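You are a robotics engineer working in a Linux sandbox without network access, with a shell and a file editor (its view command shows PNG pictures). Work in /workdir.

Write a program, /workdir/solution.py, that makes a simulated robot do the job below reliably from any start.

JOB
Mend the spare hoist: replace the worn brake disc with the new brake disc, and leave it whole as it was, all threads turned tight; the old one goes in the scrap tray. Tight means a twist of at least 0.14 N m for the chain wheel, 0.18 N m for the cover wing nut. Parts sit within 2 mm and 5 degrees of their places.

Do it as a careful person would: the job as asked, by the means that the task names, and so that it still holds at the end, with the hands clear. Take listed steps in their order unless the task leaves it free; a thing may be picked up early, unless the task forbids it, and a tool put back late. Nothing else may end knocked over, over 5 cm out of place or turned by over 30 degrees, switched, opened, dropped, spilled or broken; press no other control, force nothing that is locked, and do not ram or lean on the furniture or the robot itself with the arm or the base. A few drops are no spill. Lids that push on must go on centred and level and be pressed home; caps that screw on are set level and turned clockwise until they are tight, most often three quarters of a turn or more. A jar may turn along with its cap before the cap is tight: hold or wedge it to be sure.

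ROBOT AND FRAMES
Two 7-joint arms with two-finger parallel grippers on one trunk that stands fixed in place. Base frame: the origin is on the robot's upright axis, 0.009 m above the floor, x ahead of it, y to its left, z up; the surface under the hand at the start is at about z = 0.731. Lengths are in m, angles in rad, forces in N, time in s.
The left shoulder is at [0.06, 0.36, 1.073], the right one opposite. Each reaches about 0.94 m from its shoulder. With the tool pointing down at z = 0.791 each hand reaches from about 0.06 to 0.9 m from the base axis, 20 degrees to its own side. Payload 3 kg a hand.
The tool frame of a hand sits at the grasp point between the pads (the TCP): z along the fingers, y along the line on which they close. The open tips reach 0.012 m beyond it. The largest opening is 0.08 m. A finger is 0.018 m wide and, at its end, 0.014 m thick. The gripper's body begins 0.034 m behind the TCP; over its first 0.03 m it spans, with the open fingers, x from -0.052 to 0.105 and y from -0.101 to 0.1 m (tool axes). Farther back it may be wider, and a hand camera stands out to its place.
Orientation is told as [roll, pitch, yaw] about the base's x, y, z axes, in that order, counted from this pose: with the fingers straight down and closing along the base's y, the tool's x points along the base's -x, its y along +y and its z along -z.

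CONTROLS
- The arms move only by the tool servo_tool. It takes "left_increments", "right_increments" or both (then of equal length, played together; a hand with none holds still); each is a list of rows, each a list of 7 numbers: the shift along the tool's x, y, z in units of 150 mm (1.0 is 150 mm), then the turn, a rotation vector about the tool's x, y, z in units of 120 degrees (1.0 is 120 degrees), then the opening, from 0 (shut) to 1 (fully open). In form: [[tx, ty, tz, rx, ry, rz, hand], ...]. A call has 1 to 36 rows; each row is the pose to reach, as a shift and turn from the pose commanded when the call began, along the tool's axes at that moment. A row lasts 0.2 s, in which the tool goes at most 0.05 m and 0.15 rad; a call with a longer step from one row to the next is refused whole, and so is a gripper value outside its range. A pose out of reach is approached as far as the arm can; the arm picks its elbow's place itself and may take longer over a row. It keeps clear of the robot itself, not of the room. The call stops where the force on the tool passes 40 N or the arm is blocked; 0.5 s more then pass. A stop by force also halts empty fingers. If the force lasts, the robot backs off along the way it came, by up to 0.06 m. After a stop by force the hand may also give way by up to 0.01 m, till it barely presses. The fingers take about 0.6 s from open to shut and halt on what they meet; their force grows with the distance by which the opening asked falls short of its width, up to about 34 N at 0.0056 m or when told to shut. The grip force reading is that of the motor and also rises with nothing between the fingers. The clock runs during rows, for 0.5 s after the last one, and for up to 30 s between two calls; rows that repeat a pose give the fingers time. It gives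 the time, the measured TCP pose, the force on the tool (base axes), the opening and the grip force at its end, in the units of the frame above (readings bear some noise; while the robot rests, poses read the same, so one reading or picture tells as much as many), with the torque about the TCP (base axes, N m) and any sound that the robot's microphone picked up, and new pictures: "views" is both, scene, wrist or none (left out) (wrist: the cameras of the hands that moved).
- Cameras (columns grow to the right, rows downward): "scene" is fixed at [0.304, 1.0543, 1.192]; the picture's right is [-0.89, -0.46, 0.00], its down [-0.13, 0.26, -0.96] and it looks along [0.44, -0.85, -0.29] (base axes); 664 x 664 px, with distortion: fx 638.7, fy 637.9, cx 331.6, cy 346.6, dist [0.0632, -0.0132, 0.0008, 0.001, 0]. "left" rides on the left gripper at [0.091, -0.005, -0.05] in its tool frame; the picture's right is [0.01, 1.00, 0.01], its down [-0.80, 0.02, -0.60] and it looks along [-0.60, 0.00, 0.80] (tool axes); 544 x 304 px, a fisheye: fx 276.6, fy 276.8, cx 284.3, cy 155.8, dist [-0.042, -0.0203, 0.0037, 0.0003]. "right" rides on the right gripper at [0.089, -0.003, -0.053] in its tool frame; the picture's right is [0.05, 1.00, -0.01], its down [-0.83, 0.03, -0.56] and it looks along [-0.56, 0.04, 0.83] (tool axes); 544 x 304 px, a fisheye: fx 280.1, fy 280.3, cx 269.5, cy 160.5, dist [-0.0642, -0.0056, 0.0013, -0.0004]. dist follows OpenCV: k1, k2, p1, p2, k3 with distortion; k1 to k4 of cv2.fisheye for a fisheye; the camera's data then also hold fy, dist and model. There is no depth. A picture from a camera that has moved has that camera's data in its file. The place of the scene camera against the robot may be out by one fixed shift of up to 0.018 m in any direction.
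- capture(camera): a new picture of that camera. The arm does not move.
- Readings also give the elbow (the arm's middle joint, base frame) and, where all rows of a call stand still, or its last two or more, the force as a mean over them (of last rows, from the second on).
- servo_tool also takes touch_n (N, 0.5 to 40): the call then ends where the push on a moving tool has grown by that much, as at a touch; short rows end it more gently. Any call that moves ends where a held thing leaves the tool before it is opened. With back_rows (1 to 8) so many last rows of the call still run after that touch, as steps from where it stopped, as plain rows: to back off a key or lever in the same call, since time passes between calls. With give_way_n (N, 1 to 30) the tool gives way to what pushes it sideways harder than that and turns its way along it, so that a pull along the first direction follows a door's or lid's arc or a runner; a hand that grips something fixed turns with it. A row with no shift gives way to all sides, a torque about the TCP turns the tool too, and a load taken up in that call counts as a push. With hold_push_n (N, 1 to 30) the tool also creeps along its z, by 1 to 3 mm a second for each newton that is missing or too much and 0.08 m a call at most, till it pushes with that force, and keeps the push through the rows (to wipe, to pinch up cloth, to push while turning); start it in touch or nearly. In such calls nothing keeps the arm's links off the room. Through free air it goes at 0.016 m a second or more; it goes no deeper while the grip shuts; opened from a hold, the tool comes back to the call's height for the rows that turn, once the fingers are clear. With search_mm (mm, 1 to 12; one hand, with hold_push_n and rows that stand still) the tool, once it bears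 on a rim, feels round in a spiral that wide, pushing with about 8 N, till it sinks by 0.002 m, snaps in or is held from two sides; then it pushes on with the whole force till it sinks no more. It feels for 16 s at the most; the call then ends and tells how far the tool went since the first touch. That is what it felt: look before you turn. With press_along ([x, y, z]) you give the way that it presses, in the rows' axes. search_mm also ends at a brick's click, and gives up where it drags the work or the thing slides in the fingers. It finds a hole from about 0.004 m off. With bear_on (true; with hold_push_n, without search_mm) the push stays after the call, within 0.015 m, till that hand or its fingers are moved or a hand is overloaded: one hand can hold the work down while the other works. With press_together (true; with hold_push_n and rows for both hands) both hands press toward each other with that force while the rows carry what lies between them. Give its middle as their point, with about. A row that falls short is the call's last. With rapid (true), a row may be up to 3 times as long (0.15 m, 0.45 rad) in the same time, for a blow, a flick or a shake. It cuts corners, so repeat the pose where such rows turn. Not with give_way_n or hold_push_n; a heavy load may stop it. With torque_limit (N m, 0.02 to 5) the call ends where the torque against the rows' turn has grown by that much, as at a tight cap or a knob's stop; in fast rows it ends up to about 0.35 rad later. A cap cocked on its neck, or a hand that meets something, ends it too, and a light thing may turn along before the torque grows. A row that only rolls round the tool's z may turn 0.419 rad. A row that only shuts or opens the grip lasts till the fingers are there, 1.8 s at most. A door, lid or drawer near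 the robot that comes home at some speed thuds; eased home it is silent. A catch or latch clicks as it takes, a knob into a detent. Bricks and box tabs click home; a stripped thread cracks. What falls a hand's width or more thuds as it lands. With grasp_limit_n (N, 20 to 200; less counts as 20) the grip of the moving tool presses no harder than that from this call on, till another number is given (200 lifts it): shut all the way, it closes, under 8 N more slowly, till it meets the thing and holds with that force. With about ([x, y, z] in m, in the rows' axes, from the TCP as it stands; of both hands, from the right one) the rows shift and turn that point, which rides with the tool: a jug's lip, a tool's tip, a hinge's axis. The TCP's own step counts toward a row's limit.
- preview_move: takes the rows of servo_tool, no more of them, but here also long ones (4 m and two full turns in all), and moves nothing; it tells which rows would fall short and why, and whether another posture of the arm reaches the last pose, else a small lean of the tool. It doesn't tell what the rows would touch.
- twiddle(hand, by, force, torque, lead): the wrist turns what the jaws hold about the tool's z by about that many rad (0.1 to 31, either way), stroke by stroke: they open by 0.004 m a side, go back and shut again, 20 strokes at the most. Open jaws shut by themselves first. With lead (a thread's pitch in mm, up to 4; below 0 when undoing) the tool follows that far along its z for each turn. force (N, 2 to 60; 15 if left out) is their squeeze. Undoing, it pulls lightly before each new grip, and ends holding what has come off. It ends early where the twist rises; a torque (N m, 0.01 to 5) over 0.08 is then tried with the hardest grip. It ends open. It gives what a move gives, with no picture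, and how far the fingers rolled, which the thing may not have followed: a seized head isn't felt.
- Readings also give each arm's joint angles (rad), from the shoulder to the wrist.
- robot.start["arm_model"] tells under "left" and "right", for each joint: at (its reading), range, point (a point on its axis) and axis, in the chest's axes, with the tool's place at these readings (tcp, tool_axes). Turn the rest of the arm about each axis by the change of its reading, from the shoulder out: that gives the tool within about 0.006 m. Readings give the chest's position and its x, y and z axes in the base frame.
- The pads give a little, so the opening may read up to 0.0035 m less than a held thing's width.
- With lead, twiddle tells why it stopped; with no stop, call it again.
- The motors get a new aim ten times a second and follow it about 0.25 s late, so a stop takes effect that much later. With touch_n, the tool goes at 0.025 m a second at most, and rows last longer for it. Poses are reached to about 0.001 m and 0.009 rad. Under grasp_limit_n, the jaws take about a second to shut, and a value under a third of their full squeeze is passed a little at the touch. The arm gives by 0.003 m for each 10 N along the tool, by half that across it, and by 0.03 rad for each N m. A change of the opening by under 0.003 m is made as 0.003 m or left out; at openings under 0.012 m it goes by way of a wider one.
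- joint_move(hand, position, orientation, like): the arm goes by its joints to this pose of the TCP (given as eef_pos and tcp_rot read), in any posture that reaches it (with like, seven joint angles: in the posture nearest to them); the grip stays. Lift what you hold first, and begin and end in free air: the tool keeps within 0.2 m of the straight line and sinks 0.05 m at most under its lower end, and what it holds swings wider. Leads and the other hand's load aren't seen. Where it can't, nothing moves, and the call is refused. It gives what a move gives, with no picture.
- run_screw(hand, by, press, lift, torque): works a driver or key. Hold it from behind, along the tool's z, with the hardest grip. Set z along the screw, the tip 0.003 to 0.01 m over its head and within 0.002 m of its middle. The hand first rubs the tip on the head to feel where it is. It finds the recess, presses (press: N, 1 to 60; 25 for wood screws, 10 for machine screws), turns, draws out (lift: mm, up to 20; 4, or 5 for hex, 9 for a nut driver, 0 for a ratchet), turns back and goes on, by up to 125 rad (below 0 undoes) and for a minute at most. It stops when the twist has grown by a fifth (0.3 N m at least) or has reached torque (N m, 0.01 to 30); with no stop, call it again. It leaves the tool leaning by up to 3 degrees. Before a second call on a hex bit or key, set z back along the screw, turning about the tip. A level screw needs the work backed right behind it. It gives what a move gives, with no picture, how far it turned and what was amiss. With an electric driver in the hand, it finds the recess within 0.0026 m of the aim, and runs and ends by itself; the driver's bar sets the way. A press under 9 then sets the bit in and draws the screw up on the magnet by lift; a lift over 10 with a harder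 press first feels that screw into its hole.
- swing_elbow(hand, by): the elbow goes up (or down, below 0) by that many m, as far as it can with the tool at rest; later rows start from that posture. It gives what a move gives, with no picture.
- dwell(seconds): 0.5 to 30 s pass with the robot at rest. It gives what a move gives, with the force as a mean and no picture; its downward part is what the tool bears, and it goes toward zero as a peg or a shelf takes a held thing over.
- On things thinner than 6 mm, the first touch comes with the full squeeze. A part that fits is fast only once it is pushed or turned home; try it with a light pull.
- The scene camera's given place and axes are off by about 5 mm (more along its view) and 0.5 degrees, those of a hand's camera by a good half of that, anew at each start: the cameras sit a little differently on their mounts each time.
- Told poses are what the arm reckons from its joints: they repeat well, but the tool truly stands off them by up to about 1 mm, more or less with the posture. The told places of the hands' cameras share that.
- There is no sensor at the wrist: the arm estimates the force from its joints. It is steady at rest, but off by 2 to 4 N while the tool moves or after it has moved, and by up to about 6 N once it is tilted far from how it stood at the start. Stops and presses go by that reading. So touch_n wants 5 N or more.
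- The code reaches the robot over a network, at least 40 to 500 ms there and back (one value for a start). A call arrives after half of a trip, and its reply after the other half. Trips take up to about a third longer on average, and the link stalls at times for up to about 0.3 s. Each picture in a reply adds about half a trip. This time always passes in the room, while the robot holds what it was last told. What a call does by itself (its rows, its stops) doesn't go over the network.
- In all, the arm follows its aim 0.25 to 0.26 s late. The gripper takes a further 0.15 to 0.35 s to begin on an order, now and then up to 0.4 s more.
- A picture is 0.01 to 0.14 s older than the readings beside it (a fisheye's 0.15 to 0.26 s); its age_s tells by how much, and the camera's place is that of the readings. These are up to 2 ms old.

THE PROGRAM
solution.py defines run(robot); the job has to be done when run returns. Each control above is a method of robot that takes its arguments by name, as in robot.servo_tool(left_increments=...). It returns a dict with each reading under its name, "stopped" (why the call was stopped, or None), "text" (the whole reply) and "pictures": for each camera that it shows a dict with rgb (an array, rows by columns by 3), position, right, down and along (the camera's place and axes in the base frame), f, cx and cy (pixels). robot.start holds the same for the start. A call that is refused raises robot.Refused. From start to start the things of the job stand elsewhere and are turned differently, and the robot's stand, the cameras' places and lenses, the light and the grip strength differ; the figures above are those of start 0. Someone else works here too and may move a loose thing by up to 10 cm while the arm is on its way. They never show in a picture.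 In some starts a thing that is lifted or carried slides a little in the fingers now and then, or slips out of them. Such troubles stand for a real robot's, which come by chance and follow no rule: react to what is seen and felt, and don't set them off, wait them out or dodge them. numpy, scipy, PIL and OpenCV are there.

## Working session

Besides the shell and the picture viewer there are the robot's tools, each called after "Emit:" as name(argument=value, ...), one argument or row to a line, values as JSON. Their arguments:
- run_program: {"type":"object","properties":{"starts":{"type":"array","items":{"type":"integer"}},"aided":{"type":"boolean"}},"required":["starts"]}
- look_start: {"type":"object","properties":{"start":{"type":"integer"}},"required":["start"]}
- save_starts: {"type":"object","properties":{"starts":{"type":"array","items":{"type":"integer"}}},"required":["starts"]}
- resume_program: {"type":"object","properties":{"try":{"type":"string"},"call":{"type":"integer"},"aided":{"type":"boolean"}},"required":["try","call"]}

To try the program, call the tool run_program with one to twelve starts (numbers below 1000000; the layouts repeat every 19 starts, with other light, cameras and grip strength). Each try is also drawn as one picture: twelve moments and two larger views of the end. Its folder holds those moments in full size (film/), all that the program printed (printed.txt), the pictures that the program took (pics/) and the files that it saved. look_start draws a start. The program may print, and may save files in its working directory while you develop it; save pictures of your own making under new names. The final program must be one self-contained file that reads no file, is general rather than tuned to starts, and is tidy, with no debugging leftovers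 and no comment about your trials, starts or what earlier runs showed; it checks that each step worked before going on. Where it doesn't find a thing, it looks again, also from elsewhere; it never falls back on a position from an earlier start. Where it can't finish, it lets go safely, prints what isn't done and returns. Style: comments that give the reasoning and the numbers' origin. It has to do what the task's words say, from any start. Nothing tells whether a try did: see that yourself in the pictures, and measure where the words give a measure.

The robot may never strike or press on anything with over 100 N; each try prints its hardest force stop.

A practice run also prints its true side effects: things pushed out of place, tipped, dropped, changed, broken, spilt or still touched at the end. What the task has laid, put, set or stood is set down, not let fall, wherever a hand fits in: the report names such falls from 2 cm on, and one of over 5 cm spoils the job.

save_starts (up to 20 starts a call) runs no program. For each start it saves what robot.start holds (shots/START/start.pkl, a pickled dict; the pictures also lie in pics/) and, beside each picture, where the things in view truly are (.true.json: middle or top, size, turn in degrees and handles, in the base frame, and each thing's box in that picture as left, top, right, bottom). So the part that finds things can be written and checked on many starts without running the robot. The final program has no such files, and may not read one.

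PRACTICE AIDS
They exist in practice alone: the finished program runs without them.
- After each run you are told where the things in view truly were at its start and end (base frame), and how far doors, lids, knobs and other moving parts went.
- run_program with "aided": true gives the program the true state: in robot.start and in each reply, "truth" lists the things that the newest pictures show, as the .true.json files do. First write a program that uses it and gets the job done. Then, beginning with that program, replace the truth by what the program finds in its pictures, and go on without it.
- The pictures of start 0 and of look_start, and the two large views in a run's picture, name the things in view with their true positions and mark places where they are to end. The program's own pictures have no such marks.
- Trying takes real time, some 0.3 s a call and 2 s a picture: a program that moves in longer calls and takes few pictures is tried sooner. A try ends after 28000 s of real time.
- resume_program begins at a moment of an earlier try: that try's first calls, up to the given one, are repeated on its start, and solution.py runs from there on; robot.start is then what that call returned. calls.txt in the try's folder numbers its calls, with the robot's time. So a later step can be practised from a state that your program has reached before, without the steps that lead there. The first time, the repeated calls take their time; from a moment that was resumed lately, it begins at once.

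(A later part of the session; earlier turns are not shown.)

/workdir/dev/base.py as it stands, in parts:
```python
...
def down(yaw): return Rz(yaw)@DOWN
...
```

```bash
cd /workdir; cat > src/a_head.py <<'EOF'
"""Replace the worn brake disc of the spare hoist."""

from dataclasses import dataclass

import cv2
import numpy as np
from scipy.optimize import least_squares
from scipy.spatial import ConvexHull
from scipy.spatial.transform import Rotation

UP = np.array([0.0, 0.0, 1.0])


class Trouble(Exception):
    """A step did not work."""


class Dropped(Trouble):
    """The held part left the fingers."""


def about_z(angle):
    return Rotation.from_euler("z", angle).as_matrix()


def nearest(angle, target, period=2 * np.pi):
    """The angle, give or take whole periods, that lies closest to `target`."""
    return target + (angle - target + period / 2) % period - period / 2


EOF
cat > src/c_arm.py <<'EOF'


# --------------------------------------------------------------------------
# The arms
# --------------------------------------------------------------------------

DOWN = np.diag([-1.0, 1.0, -1.0])  # The tool's axes with the fingers straight down.
ROW_UNITS = np.r_[[0.15] * 3, [np.radians(120)] * 3, 0.08]
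TIP = 0.0128  # How far the shut fingertips reach beyond the TCP.


def attitude(yaw, lean):
    """The tool's axes, turned by `yaw` and leaning so that the camera's side rises."""
    return about_z(yaw) @ DOWN @ Rotation.from_euler("y", lean).as_matrix()


class Arm:
    """One arm. A pose is [x, y, z, yaw, lean, opening], with the yaw not wrapped.

    Rows count from the commanded pose, which the robot does not tell, and the
    measured one is up to 0.5 mm off it by friction. So the commanded pose is
    kept here by reckoning (`aim`) and only drawn toward the readings.
    """

    def __init__(self, robot, side):
        self.robot, self.side = robot, side
        self.sign = 1 if side == "left" else -1
        self.shoulder = np.array([0.06, 0.36 * self.sign])
        self.middle_yaw = -1.2 * self.sign  # The wrist can roll half a turn either way from here.
        self.read(robot.start)
        closing, fingers = self.axes[:, 1], self.axes[:, 2]
        yaw = nearest(np.arctan2(-closing[0], closing[1]), self.middle_yaw)
        self.aim = np.r_[self.position, yaw, np.arctan2(self.axes[2, 0], -fingers[2]), min(self.width, 0.08)]
        self.aim_axes = self.axes
        self.plan = []

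    def read(self, reply):
        self.reply = reply
        self.position, turn, self.force, self.torque, self.width = (
            np.array(reply[f"{self.side}_{name}"])
            for name in ("eef_pos", "tcp_rot", "force", "ft_torque", "grip_width"))
        self.axes = Rotation.from_euler("xyz", turn).as_matrix() @ DOWN

    @property
    def yaw(self):
        return nearest(np.arctan2(-self.axes[0, 1], self.axes[1, 1]), self.aim[3])

    def then(self, at=None, z=None, yaw=None, lean=None, opening=None, step=0.04, turn=0.14, rest=0):
        """Add a straight leg to the plan, in rows of at most `step` and `turn`, and `rest` still rows."""
        start = self.plan[-1] if self.plan else self.aim
        goal = start.copy()
        if at is not None:
            goal[:len(at)] = at
        for index, value in enumerate((z, yaw, lean, opening), 2):
            if value is not None:
                goal[index] = value
        change = goal - start
        rows = int(np.ceil(max(np.linalg.norm(change[:3]) / step, np.hypot(*change[3:5]) / turn, 1)))
        self.plan += [np.r_[start[:5] + change[:5] * min(row / rows, 1), goal[5]]
                      for row in range(1, rows + rest + 1)]
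        return self

    def play(self, **options):
        """Carry out the plan; False if it was stopped."""
        plan, self.plan = np.array(self.plan), []
        while len(plan):
            poses, plan = plan[:36], plan[36:]
            self.read(self.robot.servo_tool(**{f"{self.side}_increments": self.rows(poses)}, **options))
            if self.reply["stopped"]:
                self.take_stop(poses)
                return False
            self.aim, self.aim_axes = poses[-1].copy(), attitude(*poses[-1, 3:5])
        return True

    def rows(self, poses):
        rows, turn = [], np.zeros(3)
        for pose in poses:
            last, turn = turn, Rotation.from_matrix(self.aim_axes.T @ attitude(*pose[3:5])).as_rotvec()
            if turn @ last < -1:  # Past half a turn the rotation vector flips; carry it on instead.
                turn *= 1 - 2 * np.pi / np.linalg.norm(turn)
            shift = self.aim_axes.T @ (pose - self.aim)[:3]
            rows.append((np.r_[shift, turn, pose[5]] / ROW_UNITS).tolist())
        return rows

    def take_stop(self, poses):
        """After a stop the robot aims at the point of the way where the tool got to."""
        moving = np.ptp(np.vstack([self.aim, poses])[:, :4], axis=0) > 1e-5
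        misses = [np.linalg.norm(pose[:3] - self.position) + 0.1 * np.linalg.norm(attitude(*pose[3:5]) - self.axes)
                  for pose in poses]
        self.aim = poses[np.argmin(misses)].copy()
        self.aim[:4] = np.where(moving, np.r_[self.position, self.yaw], self.aim[:4])
        self.aim_axes = attitude(*self.aim[3:5])
        if "row's line" not in self.reply["stopped"]:
            self.trim(1.0)
        if "left the tool" in self.reply["stopped"]:
            raise Dropped(f"a part slipped out of the {self.side} hand")

    def trim(self, share):
        """Draw the reckoned aim toward the measured pose."""
        self.aim[:3] += share * (self.position - self.aim[:3])
        miss = Rotation.from_matrix(self.aim_axes.T @ self.axes).as_rotvec()
        self.aim_axes = self.aim_axes @ Rotation.from_rotvec(share * miss).as_matrix()

    def go(self, **options):
        """Carry out a plan that ends in free air, and see to it that the tool gets there."""
        goal = self.plan[-1]
        for _ in range(4):
            if not self.then(goal, rest=1).play(**options):
                raise Trouble(f"the {self.side} hand met something on its way")
            arrived = np.linalg.norm(self.position - goal[:3]) < 0.0015
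            self.trim(0.4 if arrived else 0.9)
            if arrived:
                return
        raise Trouble(f"the {self.side} hand cannot reach {goal[:3].round(3)}")

    def touch(self, lowest):
        """Feel downward; the TCP's height at the touch, or None if nothing is met above `lowest`.

        The force estimate is noisy, so a stop only counts once it repeats.
        """
        last = np.inf
        while not self.then(z=lowest - 0.004, step=0.002).play(touch_n=5.5):  # The arm gives 4 mm for that force.
            if last - self.position[2] < 0.0007:
                return self.position[2]
            last = self.position[2]
        return None
EOF
cat > src/e_job.py <<'EOF'


# --------------------------------------------------------------------------
# The job
# --------------------------------------------------------------------------

# The shaft stands higher over the disc than the fingers are long, so discs are
# taken with the hand leaning; then the lower corners of the pads do the pinching.
LEAN = np.radians(33)
PINCH = np.array([-0.007, 0.0, 0.012])
TIGHT = 0.40  # N m as read. The reading is good to 0.15 N m, and the job asks for 0.14 and 0.18.
TRIES = 4


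class Part:
    """One part: its kind, the arm that handles it, its seat, and where its foot is now."""

    def __init__(self, kind, arm, scale, aside=np.zeros(3), yaw=0.0):
        self.kind, self.arm, self.scale = kind, arm, scale
        self.seat = arm.dome + scale * (aside + kind.seat * UP)
        self.place, self.yaw = self.seat, yaw
        self.width = kind.width * scale
        self.opening = self.width + kind.play
        self.grip = kind.tips * scale + TIP  # The TCP's height over the foot.


class Job:
    def __init__(self, robot):
        self.robot = robot
        self.left, self.right = self.arms = Arm(robot, "left"), Arm(robot, "right")
        self.busy = set(self.arms)
        self.travel_height = 0.0
        self.taken = []  # Places on the table, each with the room that it needs.

    # ---- Moving about

    def retire(self, arm):
        """Take an arm out of the other's way."""
        arm.then(z=max(arm.aim[2], self.travel_height)).then(lean=0)
        arm.then([0.38, 0.48 * arm.sign, 1.1], yaw=0).go()
        self.busy.discard(arm)

    def travel(self, arm, at, yaw, lean=0.0, opening=None):
        """Go up, across above the hoist, and down to `at`."""
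        for other in self.busy - {arm}:
            self.retire(other)
        self.busy.add(arm)
        if np.linalg.norm(arm.aim[:2] - at[:2]) > 0.01:
            arm.then(z=max(arm.aim[2], self.travel_height))
            arm.then(at, z=max(at[2], self.travel_height), yaw=yaw, lean=lean, opening=opening)
        else:
            arm.then(z=max(arm.aim[2], at[2]))
        arm.then(at, yaw=yaw, lean=lean, opening=opening).go()

    def free_spot(self, arm, room):
        """A place on the table between the hoist and the robot, as far as need be from all else."""
        offsets = np.mgrid[-0.31:-0.165:0.01, -0.25:0.255:0.01].reshape(2, -1).T
        spots = arm.dome[:2] + offsets
        crowding = np.maximum(np.linalg.norm(spots - arm.shoulder, axis=1) - 0.68, 0)
        for place, its_room in self.taken:
            crowding += np.maximum(max(room, its_room) - np.linalg.norm(spots - place[:2], axis=1), 0)
        spot = np.r_[spots[np.argmin(20 * crowding + np.linalg.norm(offsets, axis=1))], arm.table]
        self.taken.append((spot, room))
        return spot

    # ---- Taking and leaving parts

    def reach_round(self, part, yaw):
        """Bring the open fingers down on both sides of a part."""
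        at = part.place + part.grip * UP
        self.travel(part.arm, at + 0.03 * UP, yaw, opening=part.opening)
        part.arm.then(at, step=0.005).go(touch_n=10)

    @staticmethod
    def shut(part):
        arm = part.arm
        arm.then(opening=0).play()
        if abs(arm.width - part.width) > 0.0025:
            raise Trouble(f"the fingers did not close on the {part.kind.name}")

    def fetch(self, part, yaw):
        """Pick a part up from the table, with the hand's yaw as near to `yaw` as the part allows."""
        self.locate(part, yaw)
        self.reach_round(part, nearest(part.yaw + part.kind.across, yaw, part.kind.period))
        self.shut(part)

    def set_down(self, part):
        """Stand the held part on its spot on the table."""
        arm = part.arm
        self.travel(arm, part.spot + (part.grip + 0.02) * UP, arm.aim[3])
        if arm.touch(part.spot[2] + part.grip - 0.01) is None:
            raise Trouble("the table was not felt")
        part.place, part.yaw = part.spot, arm.aim[3] - part.kind.across
        arm.then(opening=part.opening).then(z=arm.aim[2] + 0.04).go()

    @staticmethod
    def comes_up(part):
        """Pull lightly at the held part; if it stays where it is, ease off again."""
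        arm, height, before = part.arm, part.arm.aim[2], part.arm.position[2]
        arm.then(z=height + part.kind.pull, rest=2).play()
        if arm.position[2] - before > 0.002:
            return True
        arm.then(z=height, rest=1)
        return False

    # ---- Threads

    def grip_anew(self, part, height, yaw):
        """Let go, roll the hand to `yaw` above the part, and take it again."""
        arm = part.arm
        arm.then(opening=part.opening).then(part.seat, z=height + part.kind.hop, rest=1)
        arm.then(yaw=yaw, turn=0.4, rest=1).then(z=height, step=0.012).go()
        self.shut(part)

    def unscrew(self, part):
        arm, kind = part.arm, part.kind
        first, last = arm.middle_yaw - np.pi / 2, arm.middle_yaw + np.pi / 2
        self.reach_round(part, nearest(part.yaw, first + np.pi / 4, kind.period))
        self.shut(part)
        height = part.place[2] + part.grip
        for _ in range(kind.half_turns + 6):
            height += kind.pitch * (last - arm.aim[3]) / (2 * np.pi)
            arm.then(z=height, yaw=last, turn=0.4, rest=1).play()
            if self.comes_up(part):
                arm.then(z=self.travel_height, step=0.01).go()
                return
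            self.grip_anew(part, height, first)
        raise Trouble(f"the {kind.name} does not come off")

    def slip_on(self, part, yaw):
        """Lower the held part over its shaft or studs, feeling for the hole; whether it went on."""
        arm, kind = part.arm, part.kind
        rest = part.seat + (kind.entry * part.scale + part.grip) * UP
        self.travel(arm, np.r_[rest[:2], arm.dome[2] + part.grip + 0.004], yaw)
        arm.then(rest[:2]).play()
        if arm.touch(rest[2] - 0.008) is None:
            return False
        for _ in range(2):
            held = not arm.then(rest=2).play(search_mm=5, hold_push_n=8)
            if not held or arm.position[2] < rest[2] + 0.003:
                break
        return held and abs(arm.position[2] - rest[2]) < 0.003

    def start_thread(self, part):
        """Set the held part on its thread and give it half a turn; whether the thread has caught."""
        arm = part.arm
        if not self.slip_on(part, arm.middle_yaw + np.pi / 2):
            return False
        # If the part sits off the TCP, half a turn carries the TCP to the other side of the axis.
        opposite, height = 2 * part.seat - arm.position, arm.position[2] - part.kind.pitch / 2
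        arm.then(z=arm.aim[2] - 0.002).then(opposite, z=height - 0.002, yaw=arm.middle_yaw - np.pi / 2)
        arm.then(z=height, rest=1).play()
        return not self.comes_up(part)

    @staticmethod
    def twists_tight(part):
        """Turn on in small steps until the twist reads tight. One way only: a degree back loosens the wheel."""
        arm = part.arm
        for _ in range(25):
            arm.then(yaw=arm.aim[3] - 0.03, rest=2).play()
            if arm.torque[2] >= TIGHT:
                return True
        return False

    def screw_home(self, part):
        arm, kind = part.arm, part.kind
        last = arm.middle_yaw - np.pi / 2
        home = part.seat[2] + part.grip
        height = home + kind.entry * part.scale - kind.pitch / 2
        for _ in range(kind.half_turns + 8):
            if arm.aim[3] < last + 0.3:
                self.grip_anew(part, height, arm.aim[3] + np.pi)
            height = max(height - kind.pitch * (arm.aim[3] - last) / (2 * np.pi), home)
            near = height < home + 0.0015
            arm.then(z=height, yaw=last, turn=0.1 if near else 0.4)
            if not arm.play(torque_limit=0.3) and self.twists_tight(part):
                arm.then(opening=part.opening).then(z=self.travel_height).go()
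                if not near:
                    raise Trouble(f"the {kind.name} jams above its seat")
                part.place = part.seat
                return
        raise Trouble(f"the {kind.name} does not get tight")

    def screw_on(self, part):
        for _ in range(TRIES):
            self.fetch(part, part.arm.middle_yaw)
            if self.start_thread(part):
                return self.screw_home(part)
            self.set_down(part)
        raise Trouble(f"the {part.kind.name} does not take its thread")

    # ---- Cover and cap

    def pull_off(self, part):
        self.reach_round(part, nearest(part.yaw + part.kind.across, part.arm.middle_yaw, part.kind.period))
        self.shut(part)
        part.arm.then(z=self.travel_height, step=0.004).go()
        self.shut(part)

    def fit_cap(self, cap):
        arm = cap.arm
        for _ in range(TRIES):
            self.fetch(cap, arm.middle_yaw)
            if self.slip_on(cap, arm.middle_yaw):
                break
            self.set_down(cap)
        else:
            raise Trouble("the shaft cap does not go on")
        top = cap.seat[2] + cap.kind.height * cap.scale + TIP
        arm.then(opening=cap.opening).then(cap.seat, z=top + 0.01).then(opening=0).go()
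        arm.touch(top - 0.003)
        for _ in range(8):
            arm.then(z=arm.aim[2] - 0.003, rest=2).play()
            if arm.force[2] > 32 or "snap" in arm.reply["text"]:
                break
        home = "snap" in arm.reply["text"] or abs(arm.position[2] - top) < 0.001
        arm.then(z=self.travel_height).go()
        if not home:
            raise Trouble("the shaft cap does not snap home")

    def fit_cover(self, cover):
        arm = cover.arm
        yaw = nearest(self.stud_yaw + COVER.across, arm.middle_yaw)
        for _ in range(TRIES):
            self.fetch(cover, arm.middle_yaw)
            if self.slip_on(cover, yaw):
                return arm.then(opening=cover.opening).then(z=self.travel_height).go()
            self.set_down(cover)
        raise Trouble("the cover does not go over its studs")

    # ---- Discs

    def pinch_disc(self, disc, yaw):
        arm = disc.arm
        at = disc.place - attitude(yaw, LEAN) @ PINCH
        self.travel(arm, at + 0.018 * UP, yaw, LEAN, opening=0.7 * disc.width)
        top = arm.then(at[:2]).touch(at[2] - 0.002)
        if top is None:
            raise Trouble(f"the {disc.kind.name} was not felt")
        arm.then(z=top + 0.003).then(opening=disc.opening).then(at, z=top - 0.0055 * disc.scale, rest=2).play()
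        self.shut(disc)
        arm.then(z=self.travel_height, step=0.01).go()
        self.shut(disc)
        return top - at[2]

    def scrap_worn_disc(self, disc):
        arm = disc.arm
        yaw = nearest(self.stud_yaw + np.pi / 2, -np.pi * arm.sign, np.pi)
        self.pinch_disc(disc, yaw)
        self.locate_tray()
        lean, yaw = np.radians(22), -np.pi * arm.sign
        at = self.tray + 0.004 * UP - attitude(yaw, lean) @ PINCH
        self.travel(arm, at + 0.025 * UP, yaw, lean)
        arm.touch(at[2] - 0.004)
        arm.then(opening=disc.opening).then(z=self.travel_height).go()
        self.locate_tray()

    def fit_new_disc(self, disc):
        arm = disc.arm
        yaw = self.locate_disc(disc)
        self.pinch_disc(disc, yaw)
        yaw = nearest(self.stud_yaw + np.pi / 2, -np.pi * arm.sign, np.pi)
        at = disc.seat - attitude(yaw, LEAN) @ PINCH
        self.travel(arm, at + 0.065 * UP, yaw, LEAN)
        height = arm.then(at[:2]).touch(at[2] - 0.004)
        if height > at[2] + 0.004:
            arm.then(rest=2).play(search_mm=4, hold_push_n=8, press_along=(-arm.aim_axes[2]).tolist())
        if arm.position[2] > at[2] + 0.004:
            raise Trouble("the new disc does not go on")
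        arm.then(opening=disc.opening).then(z=self.travel_height, step=0.015).go()
        self.look(arm)

    def disc_yaw(self, disc):
        """The yaw nearest to leaning toward the robot at which the wide hand stays clear of the hoist."""
        arm = disc.arm
        body = np.mgrid[-0.05:0.051:0.05, -0.1:0.101:0.02, -0.16:-0.03:0.03].reshape(3, -1).T

        def merit(turn):
            points = disc.place + body @ attitude(turn - np.pi * arm.sign, LEAN).T
            return min(np.linalg.norm((points - arm.dome)[:, :2], axis=1).min(), 0.11) - 0.005 * abs(turn)
        return max(np.arange(-0.7, 1.6, 0.1) * arm.sign, key=merit) - np.pi * arm.sign

    def nearer_arm(self, place):
        return min(self.arms, key=lambda arm: np.linalg.norm(place[:2] - arm.shoulder))

    def steps(self):
        self.survey()
        scale, main = self.scale, self.nearer_arm(self.left.dome)
        studs = [about_z(self.stud_yaw)[:, 0] * STUD * side for side in (-1, 1)]
        nuts = [Part(NUT, self.nearer_arm(main.dome + stud), scale, stud) for stud in studs]
        cover, cap, wheel = (Part(kind, main, scale, yaw=self.stud_yaw) for kind in (COVER, CAP, WHEEL))
        worn, new = Part(WORN_DISC, self.right, scale), Part(NEW_DISC, self.left, scale)
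        new.place = self.new_place
        self.taken = [(self.new_place, 0.2), (self.tray, 0.2)]
        for part in (wheel, cap, *nuts, cover):
            part.spot = self.free_spot(part.arm, part.kind.room)
        for nut in nuts:
            self.locate(nut, nut.arm.middle_yaw)
            self.unscrew(nut)
            self.set_down(nut)
        for part in cover, cap:
            self.pull_off(part)
            self.set_down(part)
        self.unscrew(wheel)
        self.set_down(wheel)
        self.scrap_worn_disc(worn)
        self.fit_new_disc(new)
        self.screw_on(wheel)
        self.fit_cap(cap)
        self.fit_cover(cover)
        for nut in nuts:
            self.screw_on(nut)
        for arm in list(self.busy):
            self.retire(arm)
EOF
cat > src/d_kinds.py <<'EOF'


@dataclass
class Kind:
    name: str
    height: float
    seat: float
    width: float
    tips: float = 0.0
    play: float = 0.014
    period: float = 0.01
    across: float = 0.0
    room: float = 0.09
    entry: float = 0.0
    pitch: float = 0.0
    half_turns: int = 0
    pull: float = 0.0
    hop: float = 0.0

STUD = 0.0635
NUT = Kind("wing nut", 0.0188, -0.0272, 0.0154, tips=0.003, period=np.pi, entry=0.0085, pitch=0.00125, half_turns=15, pull=0.0035, hop=0.02)
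COVER = Kind("cover", 0.0435, -0.0435, 0.049, tips=0.022, period=2*np.pi, across=np.pi/2, room=0.15)
CAP = Kind("shaft cap", 0.0145, -0.0195, 0.022, tips=0.002, entry=0.001)
WHEEL = Kind("chain wheel", 0.0343, -0.054, 0.036, tips=0.025, period=np.pi/6, room=0.11, entry=0.011, pitch=0.006, half_turns=4, pull=0.0065, hop=0.004)
WORN_DISC = Kind("worn disc", 0.006, -0.060, 0.0527, play=0.007)
NEW_DISC = Kind("new disc", 0.006, -0.060, 0.0527, play=0.007)
EOF
cat > dev/log.py <<'EOF'


import sys as _sys, json as _json, traceback as _tb
_LOG=open('log.txt','w')
def things(r):
    t=r.get('truth') or []
    return t['things'] if isinstance(t,dict) else t
_SHORT={'hoist cover':'cover','cover wing nut':'nut','shaft cap':'cap','chain wheel':'wheel','worn brake disc':'worn','new brake disc':'new','scrap tray':'tray','disc rest':'rest','ratchet':'ratchet','bronze backing ring':'ring'}
_seen=[]
_read=Arm.read
def _logged(self,r):
    _read(self,r)
    f=_sys._getframe(1); names=[]
    while f:
        n=f.f_code.co_name
        if n in ('run','steps'): break
        if n not in ('play','<lambda>'): names.append(n)
        f=f.f_back
    if not hasattr(self,'aim'): return
    ex=[l.replace('the left tool went since the first touch','went').replace('the right tool went since the first touch','went') for l in r['text'].split('\n') if l.startswith(('heard','the '))]
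    now=[(_SHORT[o['name']],*o['centre'][:2],o['foot_top_z'][0],o['yaw'],o['tilt']) for o in things(r) if o['name'] in _SHORT]
    ch=[o for o in now if o not in _seen[-60:]]; _seen.extend(now)
    st=(r['stopped'] or '').split('hand): ')[-1]
    st='TOUCH' if 'changed by as much' in st else 'TORQUE' if 'torque grew' in st else st[:60]
    print('%.0f %s %s p=%s r=%s F=%s Tz=%.2f w=%s/%.0f %s %s %s'%(r['clock'],self.side[0].upper(),'/'.join(names[::-1][-4:]),self.position.tolist(),r[self.side+'_tcp_rot'],self.force.tolist(),self.torque[2],self.width,r[self.side+'_finger_force'],st,ex or '',ch or ''),file=_LOG,flush=True)
Arm.read=_logged
def note(*a): print('##',*a,file=_LOG,flush=True)
EOF
cat > dev/aided.py <<'EOF'

_LOOKS=[]
_FULL={'wing nut':'cover wing nut','cover':'hoist cover','shaft cap':'shaft cap','chain wheel':'chain wheel','new disc':'new brake disc','worn disc':'worn brake disc'}
class Aided(Job):
    def look(self,arm,tag=''):
        r=self.robot.capture(camera=arm.side)
        _LOOKS.append(dict(tag=tag,side=arm.side,position=list(map(float,r['pictures'][arm.side]['position'])),truth=things(r)))
        _json.dump(_LOOKS,open('looks.json','w'))
        return things(r)
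    def pick(self,T,name,near=None):
        c=[o for o in T if o['name']==name]
        if not c: return None,None
        o=c[0] if near is None else min(c,key=lambda o:np.linalg.norm(np.array(o['centre'])-near))
        return np.r_[o['centre'][:2],o['foot_top_z'][0]],o
    def survey(self):
        T=things(self.robot.start)
        for arm in self.arms:
            arm.then([0.58,0.24*arm.sign,1.12],yaw=0,lean=0.3).go(); T=self.look(arm,'overview')+T
        p,o=self.pick(T,'hoist cover'); self.scale=o['size'][0]/0.15
        ns=sorted([np.array(n['centre']) for n in {str(n['centre']):n for n in T if n['name']=='cover wing nut'}.values()],key=lambda c:-c[1])
        self.stud_yaw=np.radians(o['yaw'])
        dome=np.r_[p[:2],o['foot_top_z'][1]]
        self.new_place=self.pick(T,'new brake disc')[0]; self.tray=self.pick(T,'scrap tray')[0]
        self.travel_height=dome[2]+0.06
        for arm in self.arms[::-1]:
            for dx,dy,dz,yaw in ((-0.02,0,0.13,0),(0,0,0.07,1.3),(0,0.06,0.06,0),(0,-0.06,0.06,0),(0,0,0.07,-1.57),(0,0,0.05,-3.14)):
                self.travel(arm,dome+[dx,dy,dz],yaw*arm.sign,opening=0.08); self.look(arm,'survey')
            self.travel(arm,dome+(TIP+0.012)*UP,arm.middle_yaw,opening=0)
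            z=arm.touch(dome[2]+TIP-0.006)
            note('dome',arm.side,z-TIP-dome[2],dome,self.scale)
            arm.dome=np.r_[dome[:2],z-TIP]; arm.table=z-TIP-0.161*self.scale
    def locate(self,part,yaw,lean=0):
        arm=part.arm
        for k in range(5):
            self.travel(arm,part.place+(part.grip+0.06)*UP,yaw,lean,opening=0.08)
            p,o=self.pick(self.look(arm,part.kind.name),_FULL[part.kind.name],part.place)
            if p is None:
                self.travel(arm,part.place+0.22*UP,yaw,0.3)
                p,o=self.pick(self.look(arm,'wide '+part.kind.name),_FULL[part.kind.name],part.place)
            d=np.linalg.norm(p-part.place); part.place=p; part.yaw=np.radians(o['yaw'])
            if d<0.01: return
            print('MOVED',part.kind.name,d)
    def locate_disc(self,disc):
        while True:
            p=disc.place; yaw=self.disc_yaw(disc); self.locate(disc,yaw,LEAN)
            if np.linalg.norm(p-disc.place)<0.01: return yaw
    def locate_tray(self):
        arm=self.right
        self.travel(arm,self.tray+[-0.04,0,0.16],np.pi,LEAN)
        p,o=self.pick(self.look(arm,'tray'),'scrap tray')
        if np.linalg.norm(p-self.tray)>0.005: print('MOVED tray')
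        self.tray=p
def run(robot):
    try: Aided(robot).steps(); print('done')
    except Exception as e: print(_tb.format_exc()[-600:])
EOF
cat src/a_head.py src/c_arm.py src/d_kinds.py src/e_job.py dev/log.py dev/aided.py > solution.py; python3 -c "import solution"
```

```text
(no output)
```

Emit:
run_program(
  starts=[6],
  aided=true,
)

```text
start 6: the program ran to its end; ended at 60 s after 32 calls; force stops 0; side effects: none; picture: runs/018_start6/film.png
truly, at the start (base frame, m): bronze backing ring middle [0.707, -0.065, 0.825], turned -95.0 degrees; ratchet middle [0.707, -0.065, 0.833], turned -95.0 degrees; new brake disc middle [0.604, 0.172, 0.753], turned 56.0 degrees; hoist cover middle [0.707, -0.065, 0.877], turned -95.0 degrees; chain wheel middle [0.707, -0.065, 0.861], turned -95.0 degrees; cover wing nut middle [0.712, 0.0, 0.882], turned -75.0 degrees; cover wing nut middle [0.701, -0.131, 0.88], turned -95.0 degrees; worn brake disc middle [0.707, -0.065, 0.84], turned -95.0 degrees; hoist scrap top [0.68, -0.359, 0.736], turned -73.0 degrees; disc rest middle [0.604, 0.172, 0.741], turned -127.0 degrees; scrap tray middle [0.68, -0.359, 0.746], turned -73.0 degrees
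truly, at the end (base frame, m): bronze backing ring middle [0.707, -0.065, 0.825], turned -95.0 degrees; ratchet middle [0.707, -0.065, 0.833], turned -95.0 degrees; new brake disc middle [0.604, 0.172, 0.753], turned 56.0 degrees; hoist cover middle [0.707, -0.065, 0.877], turned -95.0 degrees; chain wheel middle [0.707, -0.065, 0.861], turned -95.0 degrees; cover wing nut middle [0.712, 0.0, 0.882], turned -75.0 degrees; cover wing nut middle [0.701, -0.131, 0.88], turned -95.0 degrees; worn brake disc middle [0.707, -0.065, 0.84], turned -95.0 degrees; hoist scrap top [0.68, -0.359, 0.736], turned -73.0 degrees; scrap tray middle [0.68, -0.359, 0.746], turned -73.0 degrees; disc rest middle [0.604, 0.172, 0.741], turned -127.0 degrees; hoist leaflet middle [0.957, 0.175, 0.867], turned -91.0 degrees
on.py", line 469, in steps
    self.survey()
    ~~~~~~~~~~~^^
  File "solution.py", line 550, in survey
    self.travel(arm,dome+[dx,dy,dz],yaw*arm.sign,opening=0.08); self.look(arm,'survey')
    ~~~~~~~~~~~^^^^^^^^^^^^^^^^^^^^^^^^^^^^^^^^^^^^^^^^^^^^^^^
  File "solution.py", line 235, in travel
    arm.then(at, yaw=yaw, lean=lean, opening=opening).go()
    ~~~~~~~~~~~~~~~~~~~~~~~~~~~~~~~~~~~~~~~~~~~~~~~~~~~~^^
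  File "solution.py", line 144, in go
    raise Trouble(f"the {self.side} hand cannot reach {goal[:3].round(3)}")
<run_path>.Trouble: the left hand cannot reach [ 0.707 -0.125  0.959]
```

```bash
cd /workdir; python3 - <<'EOF'
s=open('dev/aided.py').read()
a=s.index("        for arm in self.arms[::-1]:"); b=s.index("    def locate(")
s=s[:a]+'''        main=self.nearer_arm(dome)
        for arm in sorted(self.arms,key=lambda a:a is not main):
            for dx,dy,dz,yaw,lean in ((-0.02,0,0.13,0,0),(0,0,0.07,1.3,0),(0,0.06,0.06,0,0),(0,-0.06,0.06,0,0),(0,0,0.07,-1.57,0),(0,0,0.05,-3.14,0.2),(-0.04,0,0.06,-3.14,LEAN)):
                at=dome+[dx,dy,dz]
                out=(at-0.2*attitude(yaw*arm.sign,lean)[:,2])[:2]-arm.shoulder
                at[:2]-=out*max(0,1-0.77/np.linalg.norm(out))
                self.travel(arm,at,yaw*arm.sign,lean,opening=0.08); self.look(arm,'survey')
            if arm is main:
                self.travel(arm,dome+(TIP+0.012)*UP,arm.middle_yaw,opening=0)
                z=arm.touch(dome[2]+TIP-0.006)
                note('dome',arm.side,z-TIP-dome[2],dome,self.scale)
            arm.dome=np.r_[dome[:2],z-TIP]; arm.table=z-TIP-0.161*self.scale
'''+s[b:]
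s=s.replace("print(_tb.format_exc()[-600:])","print(repr(e)); note(_tb.format_exc())")
open('dev/aided.py','w').write(s)
EOF
cat src/a_head.py src/c_arm.py src/d_kinds.py src/e_job.py dev/log.py dev/aided.py > solution.py; python3 -c "import solution"
```

```text
(no output)
```

Emit:
run_program(
  starts=[6],
  aided=true,
)

```text
start 6: the program ran to its end; ended at 717 s after 302 calls; force stops 1, the hardest at 44 N; side effects: hoist nut is still touched; picture: runs/019_start6/film.png
truly, at the start (base frame, m): bronze backing ring middle [0.707, -0.065, 0.825], turned -95.0 degrees; ratchet middle [0.707, -0.065, 0.833], turned -95.0 degrees; new brake disc middle [0.604, 0.172, 0.753], turned 56.0 degrees; hoist cover middle [0.707, -0.065, 0.877], turned -95.0 degrees; chain wheel middle [0.707, -0.065, 0.861], turned -95.0 degrees; cover wing nut middle [0.712, 0.0, 0.882], turned -75.0 degrees; cover wing nut middle [0.701, -0.131, 0.88], turned -95.0 degrees; worn brake disc middle [0.707, -0.065, 0.84], turned -95.0 degrees; hoist scrap top [0.68, -0.359, 0.736], turned -73.0 degrees; disc rest middle [0.604, 0.172, 0.741], turned -127.0 degrees; scrap tray middle [0.68, -0.359, 0.746], turned -73.0 degrees
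truly, at the end (base frame, m): bronze backing ring middle [0.707, -0.065, 0.825], turned -95.0 degrees; ratchet middle [0.707, -0.065, 0.833], turned -95.0 degrees; new brake disc middle [0.707, -0.065, 0.84], turned 51.0 degrees; hoist cover middle [0.706, -0.066, 0.877], turned -95.0 degrees; chain wheel middle [0.707, -0.065, 0.861], turned -2.0 degrees; shaft cap middle [0.707, -0.065, 0.886], turned -95.0 degrees; cover wing nut middle [0.712, 0.0, 0.887], turned 159.0 degrees; cover wing nut middle [0.449, -0.136, 0.742], turned -19.0 degrees; worn brake disc middle [0.68, -0.36, 0.739], turned -89.0 degrees; hoist scrap top [0.68, -0.359, 0.736], turned -73.0 degrees; disc rest middle [0.604, 0.172, 0.741], turned -127.0 degrees; hoist leaflet middle [0.957, 0.175, 0.867], turned -91.0 degrees; scrap tray middle [0.68, -0.359, 0.746], turned -73.0 degrees
Trouble('the right hand met something on its way')
```

```bash
cd /workdir; ls runs/019_start6; wc runs/019_start6/log.txt; tail -30 runs/019_start6/log.txt | cut -c1-250
```

```text
calls.txt
film
film.png
log.txt
looks.json
pics
printed.txt
solution.py
  297  4800 39684 runs/019_start6/log.txt
692 R fetch/reach_round/travel/go p=[0.4688, 0.0242, 0.7784] r=[0.002, -0.002, -0.347] F=[0.9, -1.3, 1.0] Tz=0.05 w=0.0296/0   
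695 R screw_on/fetch/reach_round/go p=[0.4693, 0.024, 0.7477] r=[0.002, -0.002, -0.345] F=[0.0, -0.1, -0.6] Tz=0.10 w=0.0296/0   
696 R screw_on/fetch/shut p=[0.4693, 0.024, 0.7477] r=[-0.002, 0.003, -0.353] F=[-0.4, -0.7, -0.9] Tz=0.11 w=0.0158/30   [('nut', 0.47, 0.025, 0.732, -20.0, 0)]
704 R start_thread/slip_on/travel/go p=[0.7133, 0.0002, 0.9182] r=[0.0, -0.005, 2.761] F=[0.0, -1.2, 0.5] Tz=0.14 w=0.0158/30   [('nut', 0.713, 0.001, 0.904, 158.0, 1)]
704 R screw_on/start_thread/slip_on p=[0.7133, 0.0002, 0.9183] r=[0.0, -0.005, 2.77] F=[0.4, -1.2, 1.0] Tz=0.19 w=0.0158/30   [('nut', 0.713, 0.001, 0.904, 159.0, 1)]
708 R screw_on/start_thread/slip_on/touch p=[0.7128, -0.0003, 0.8975] r=[0.0, -0.005, 2.77] F=[1.2, -0.1, -2.4] Tz=0.13 w=0.0158/30 TOUCH  [('nut', 0.712, 0.001, 0.883, 159.0, 1)]
710 R screw_on/start_thread/slip_on/touch p=[0.713, -0.0009, 0.891] r=[0.002, -0.005, 2.768] F=[0.8, -2.2, 0.6] Tz=0.08 w=0.0158/30 TOUCH  [('nut', 0.712, 0.0, 0.877, 159.0, 0)]
711 R screw_on/start_thread/slip_on/touch p=[0.713, -0.0009, 0.891] r=[0.002, -0.005, 2.77] F=[0.6, -2.7, 0.9] Tz=0.07 w=0.0158/30 TOUCH  
716 R screw_on/start_thread/slip_on p=[0.713, -0.0009, 0.8909] r=[0.005, -0.002, 2.772] F=[-2.4, -2.9, 0.9] Tz=0.13 w=0.0158/30 it sank and bears again, or is held from two sides; the comm ['went: [0.0, 0.0, 0.0]'] 
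717 R screw_on/set_down/travel/go p=[0.7123, -0.0003, 0.9005] r=[0.01, -0.002, 2.77] F=[1.5, -1.3, 2.7] Tz=0.13 w=0.003/31 the force on the tool passed its limit at 44 N (the readings  
## Traceback (most recent call last):
  File "solution.py", line 582, in run
    try: Aided(robot).steps(); print('done')
         ~~~~~~~~~~~~~~~~~~^^
  File "solution.py", line 494, in steps
    self.screw_on(nut)
    ~~~~~~~~~~~~~^^^^^
  File "solution.py", line 371, in screw_on
    self.set_down(part)
    ~~~~~~~~~~~~~^^^^^^
  File "solution.py", line 272, in set_down
    self.travel(arm, part.spot + (part.grip + 0.02) * UP, arm.aim[3])
    ~~~~~~~~~~~^^^^^^^^^^^^^^^^^^^^^^^^^^^^^^^^^^^^^^^^^^^^^^^^^^^^^^
  File "solution.py", line 235, in travel
    arm.then(at, yaw=yaw, lean=lean, opening=opening).go()
    ~~~~~~~~~~~~~~~~~~~~~~~~~~~~~~~~~~~~~~~~~~~~~~~~~~~~^^
  File "solution.py", line 139, in go
    raise Trouble(f"the {self.side} hand met something on its way")
<run_path>.Trouble: the right hand met something on its way
```

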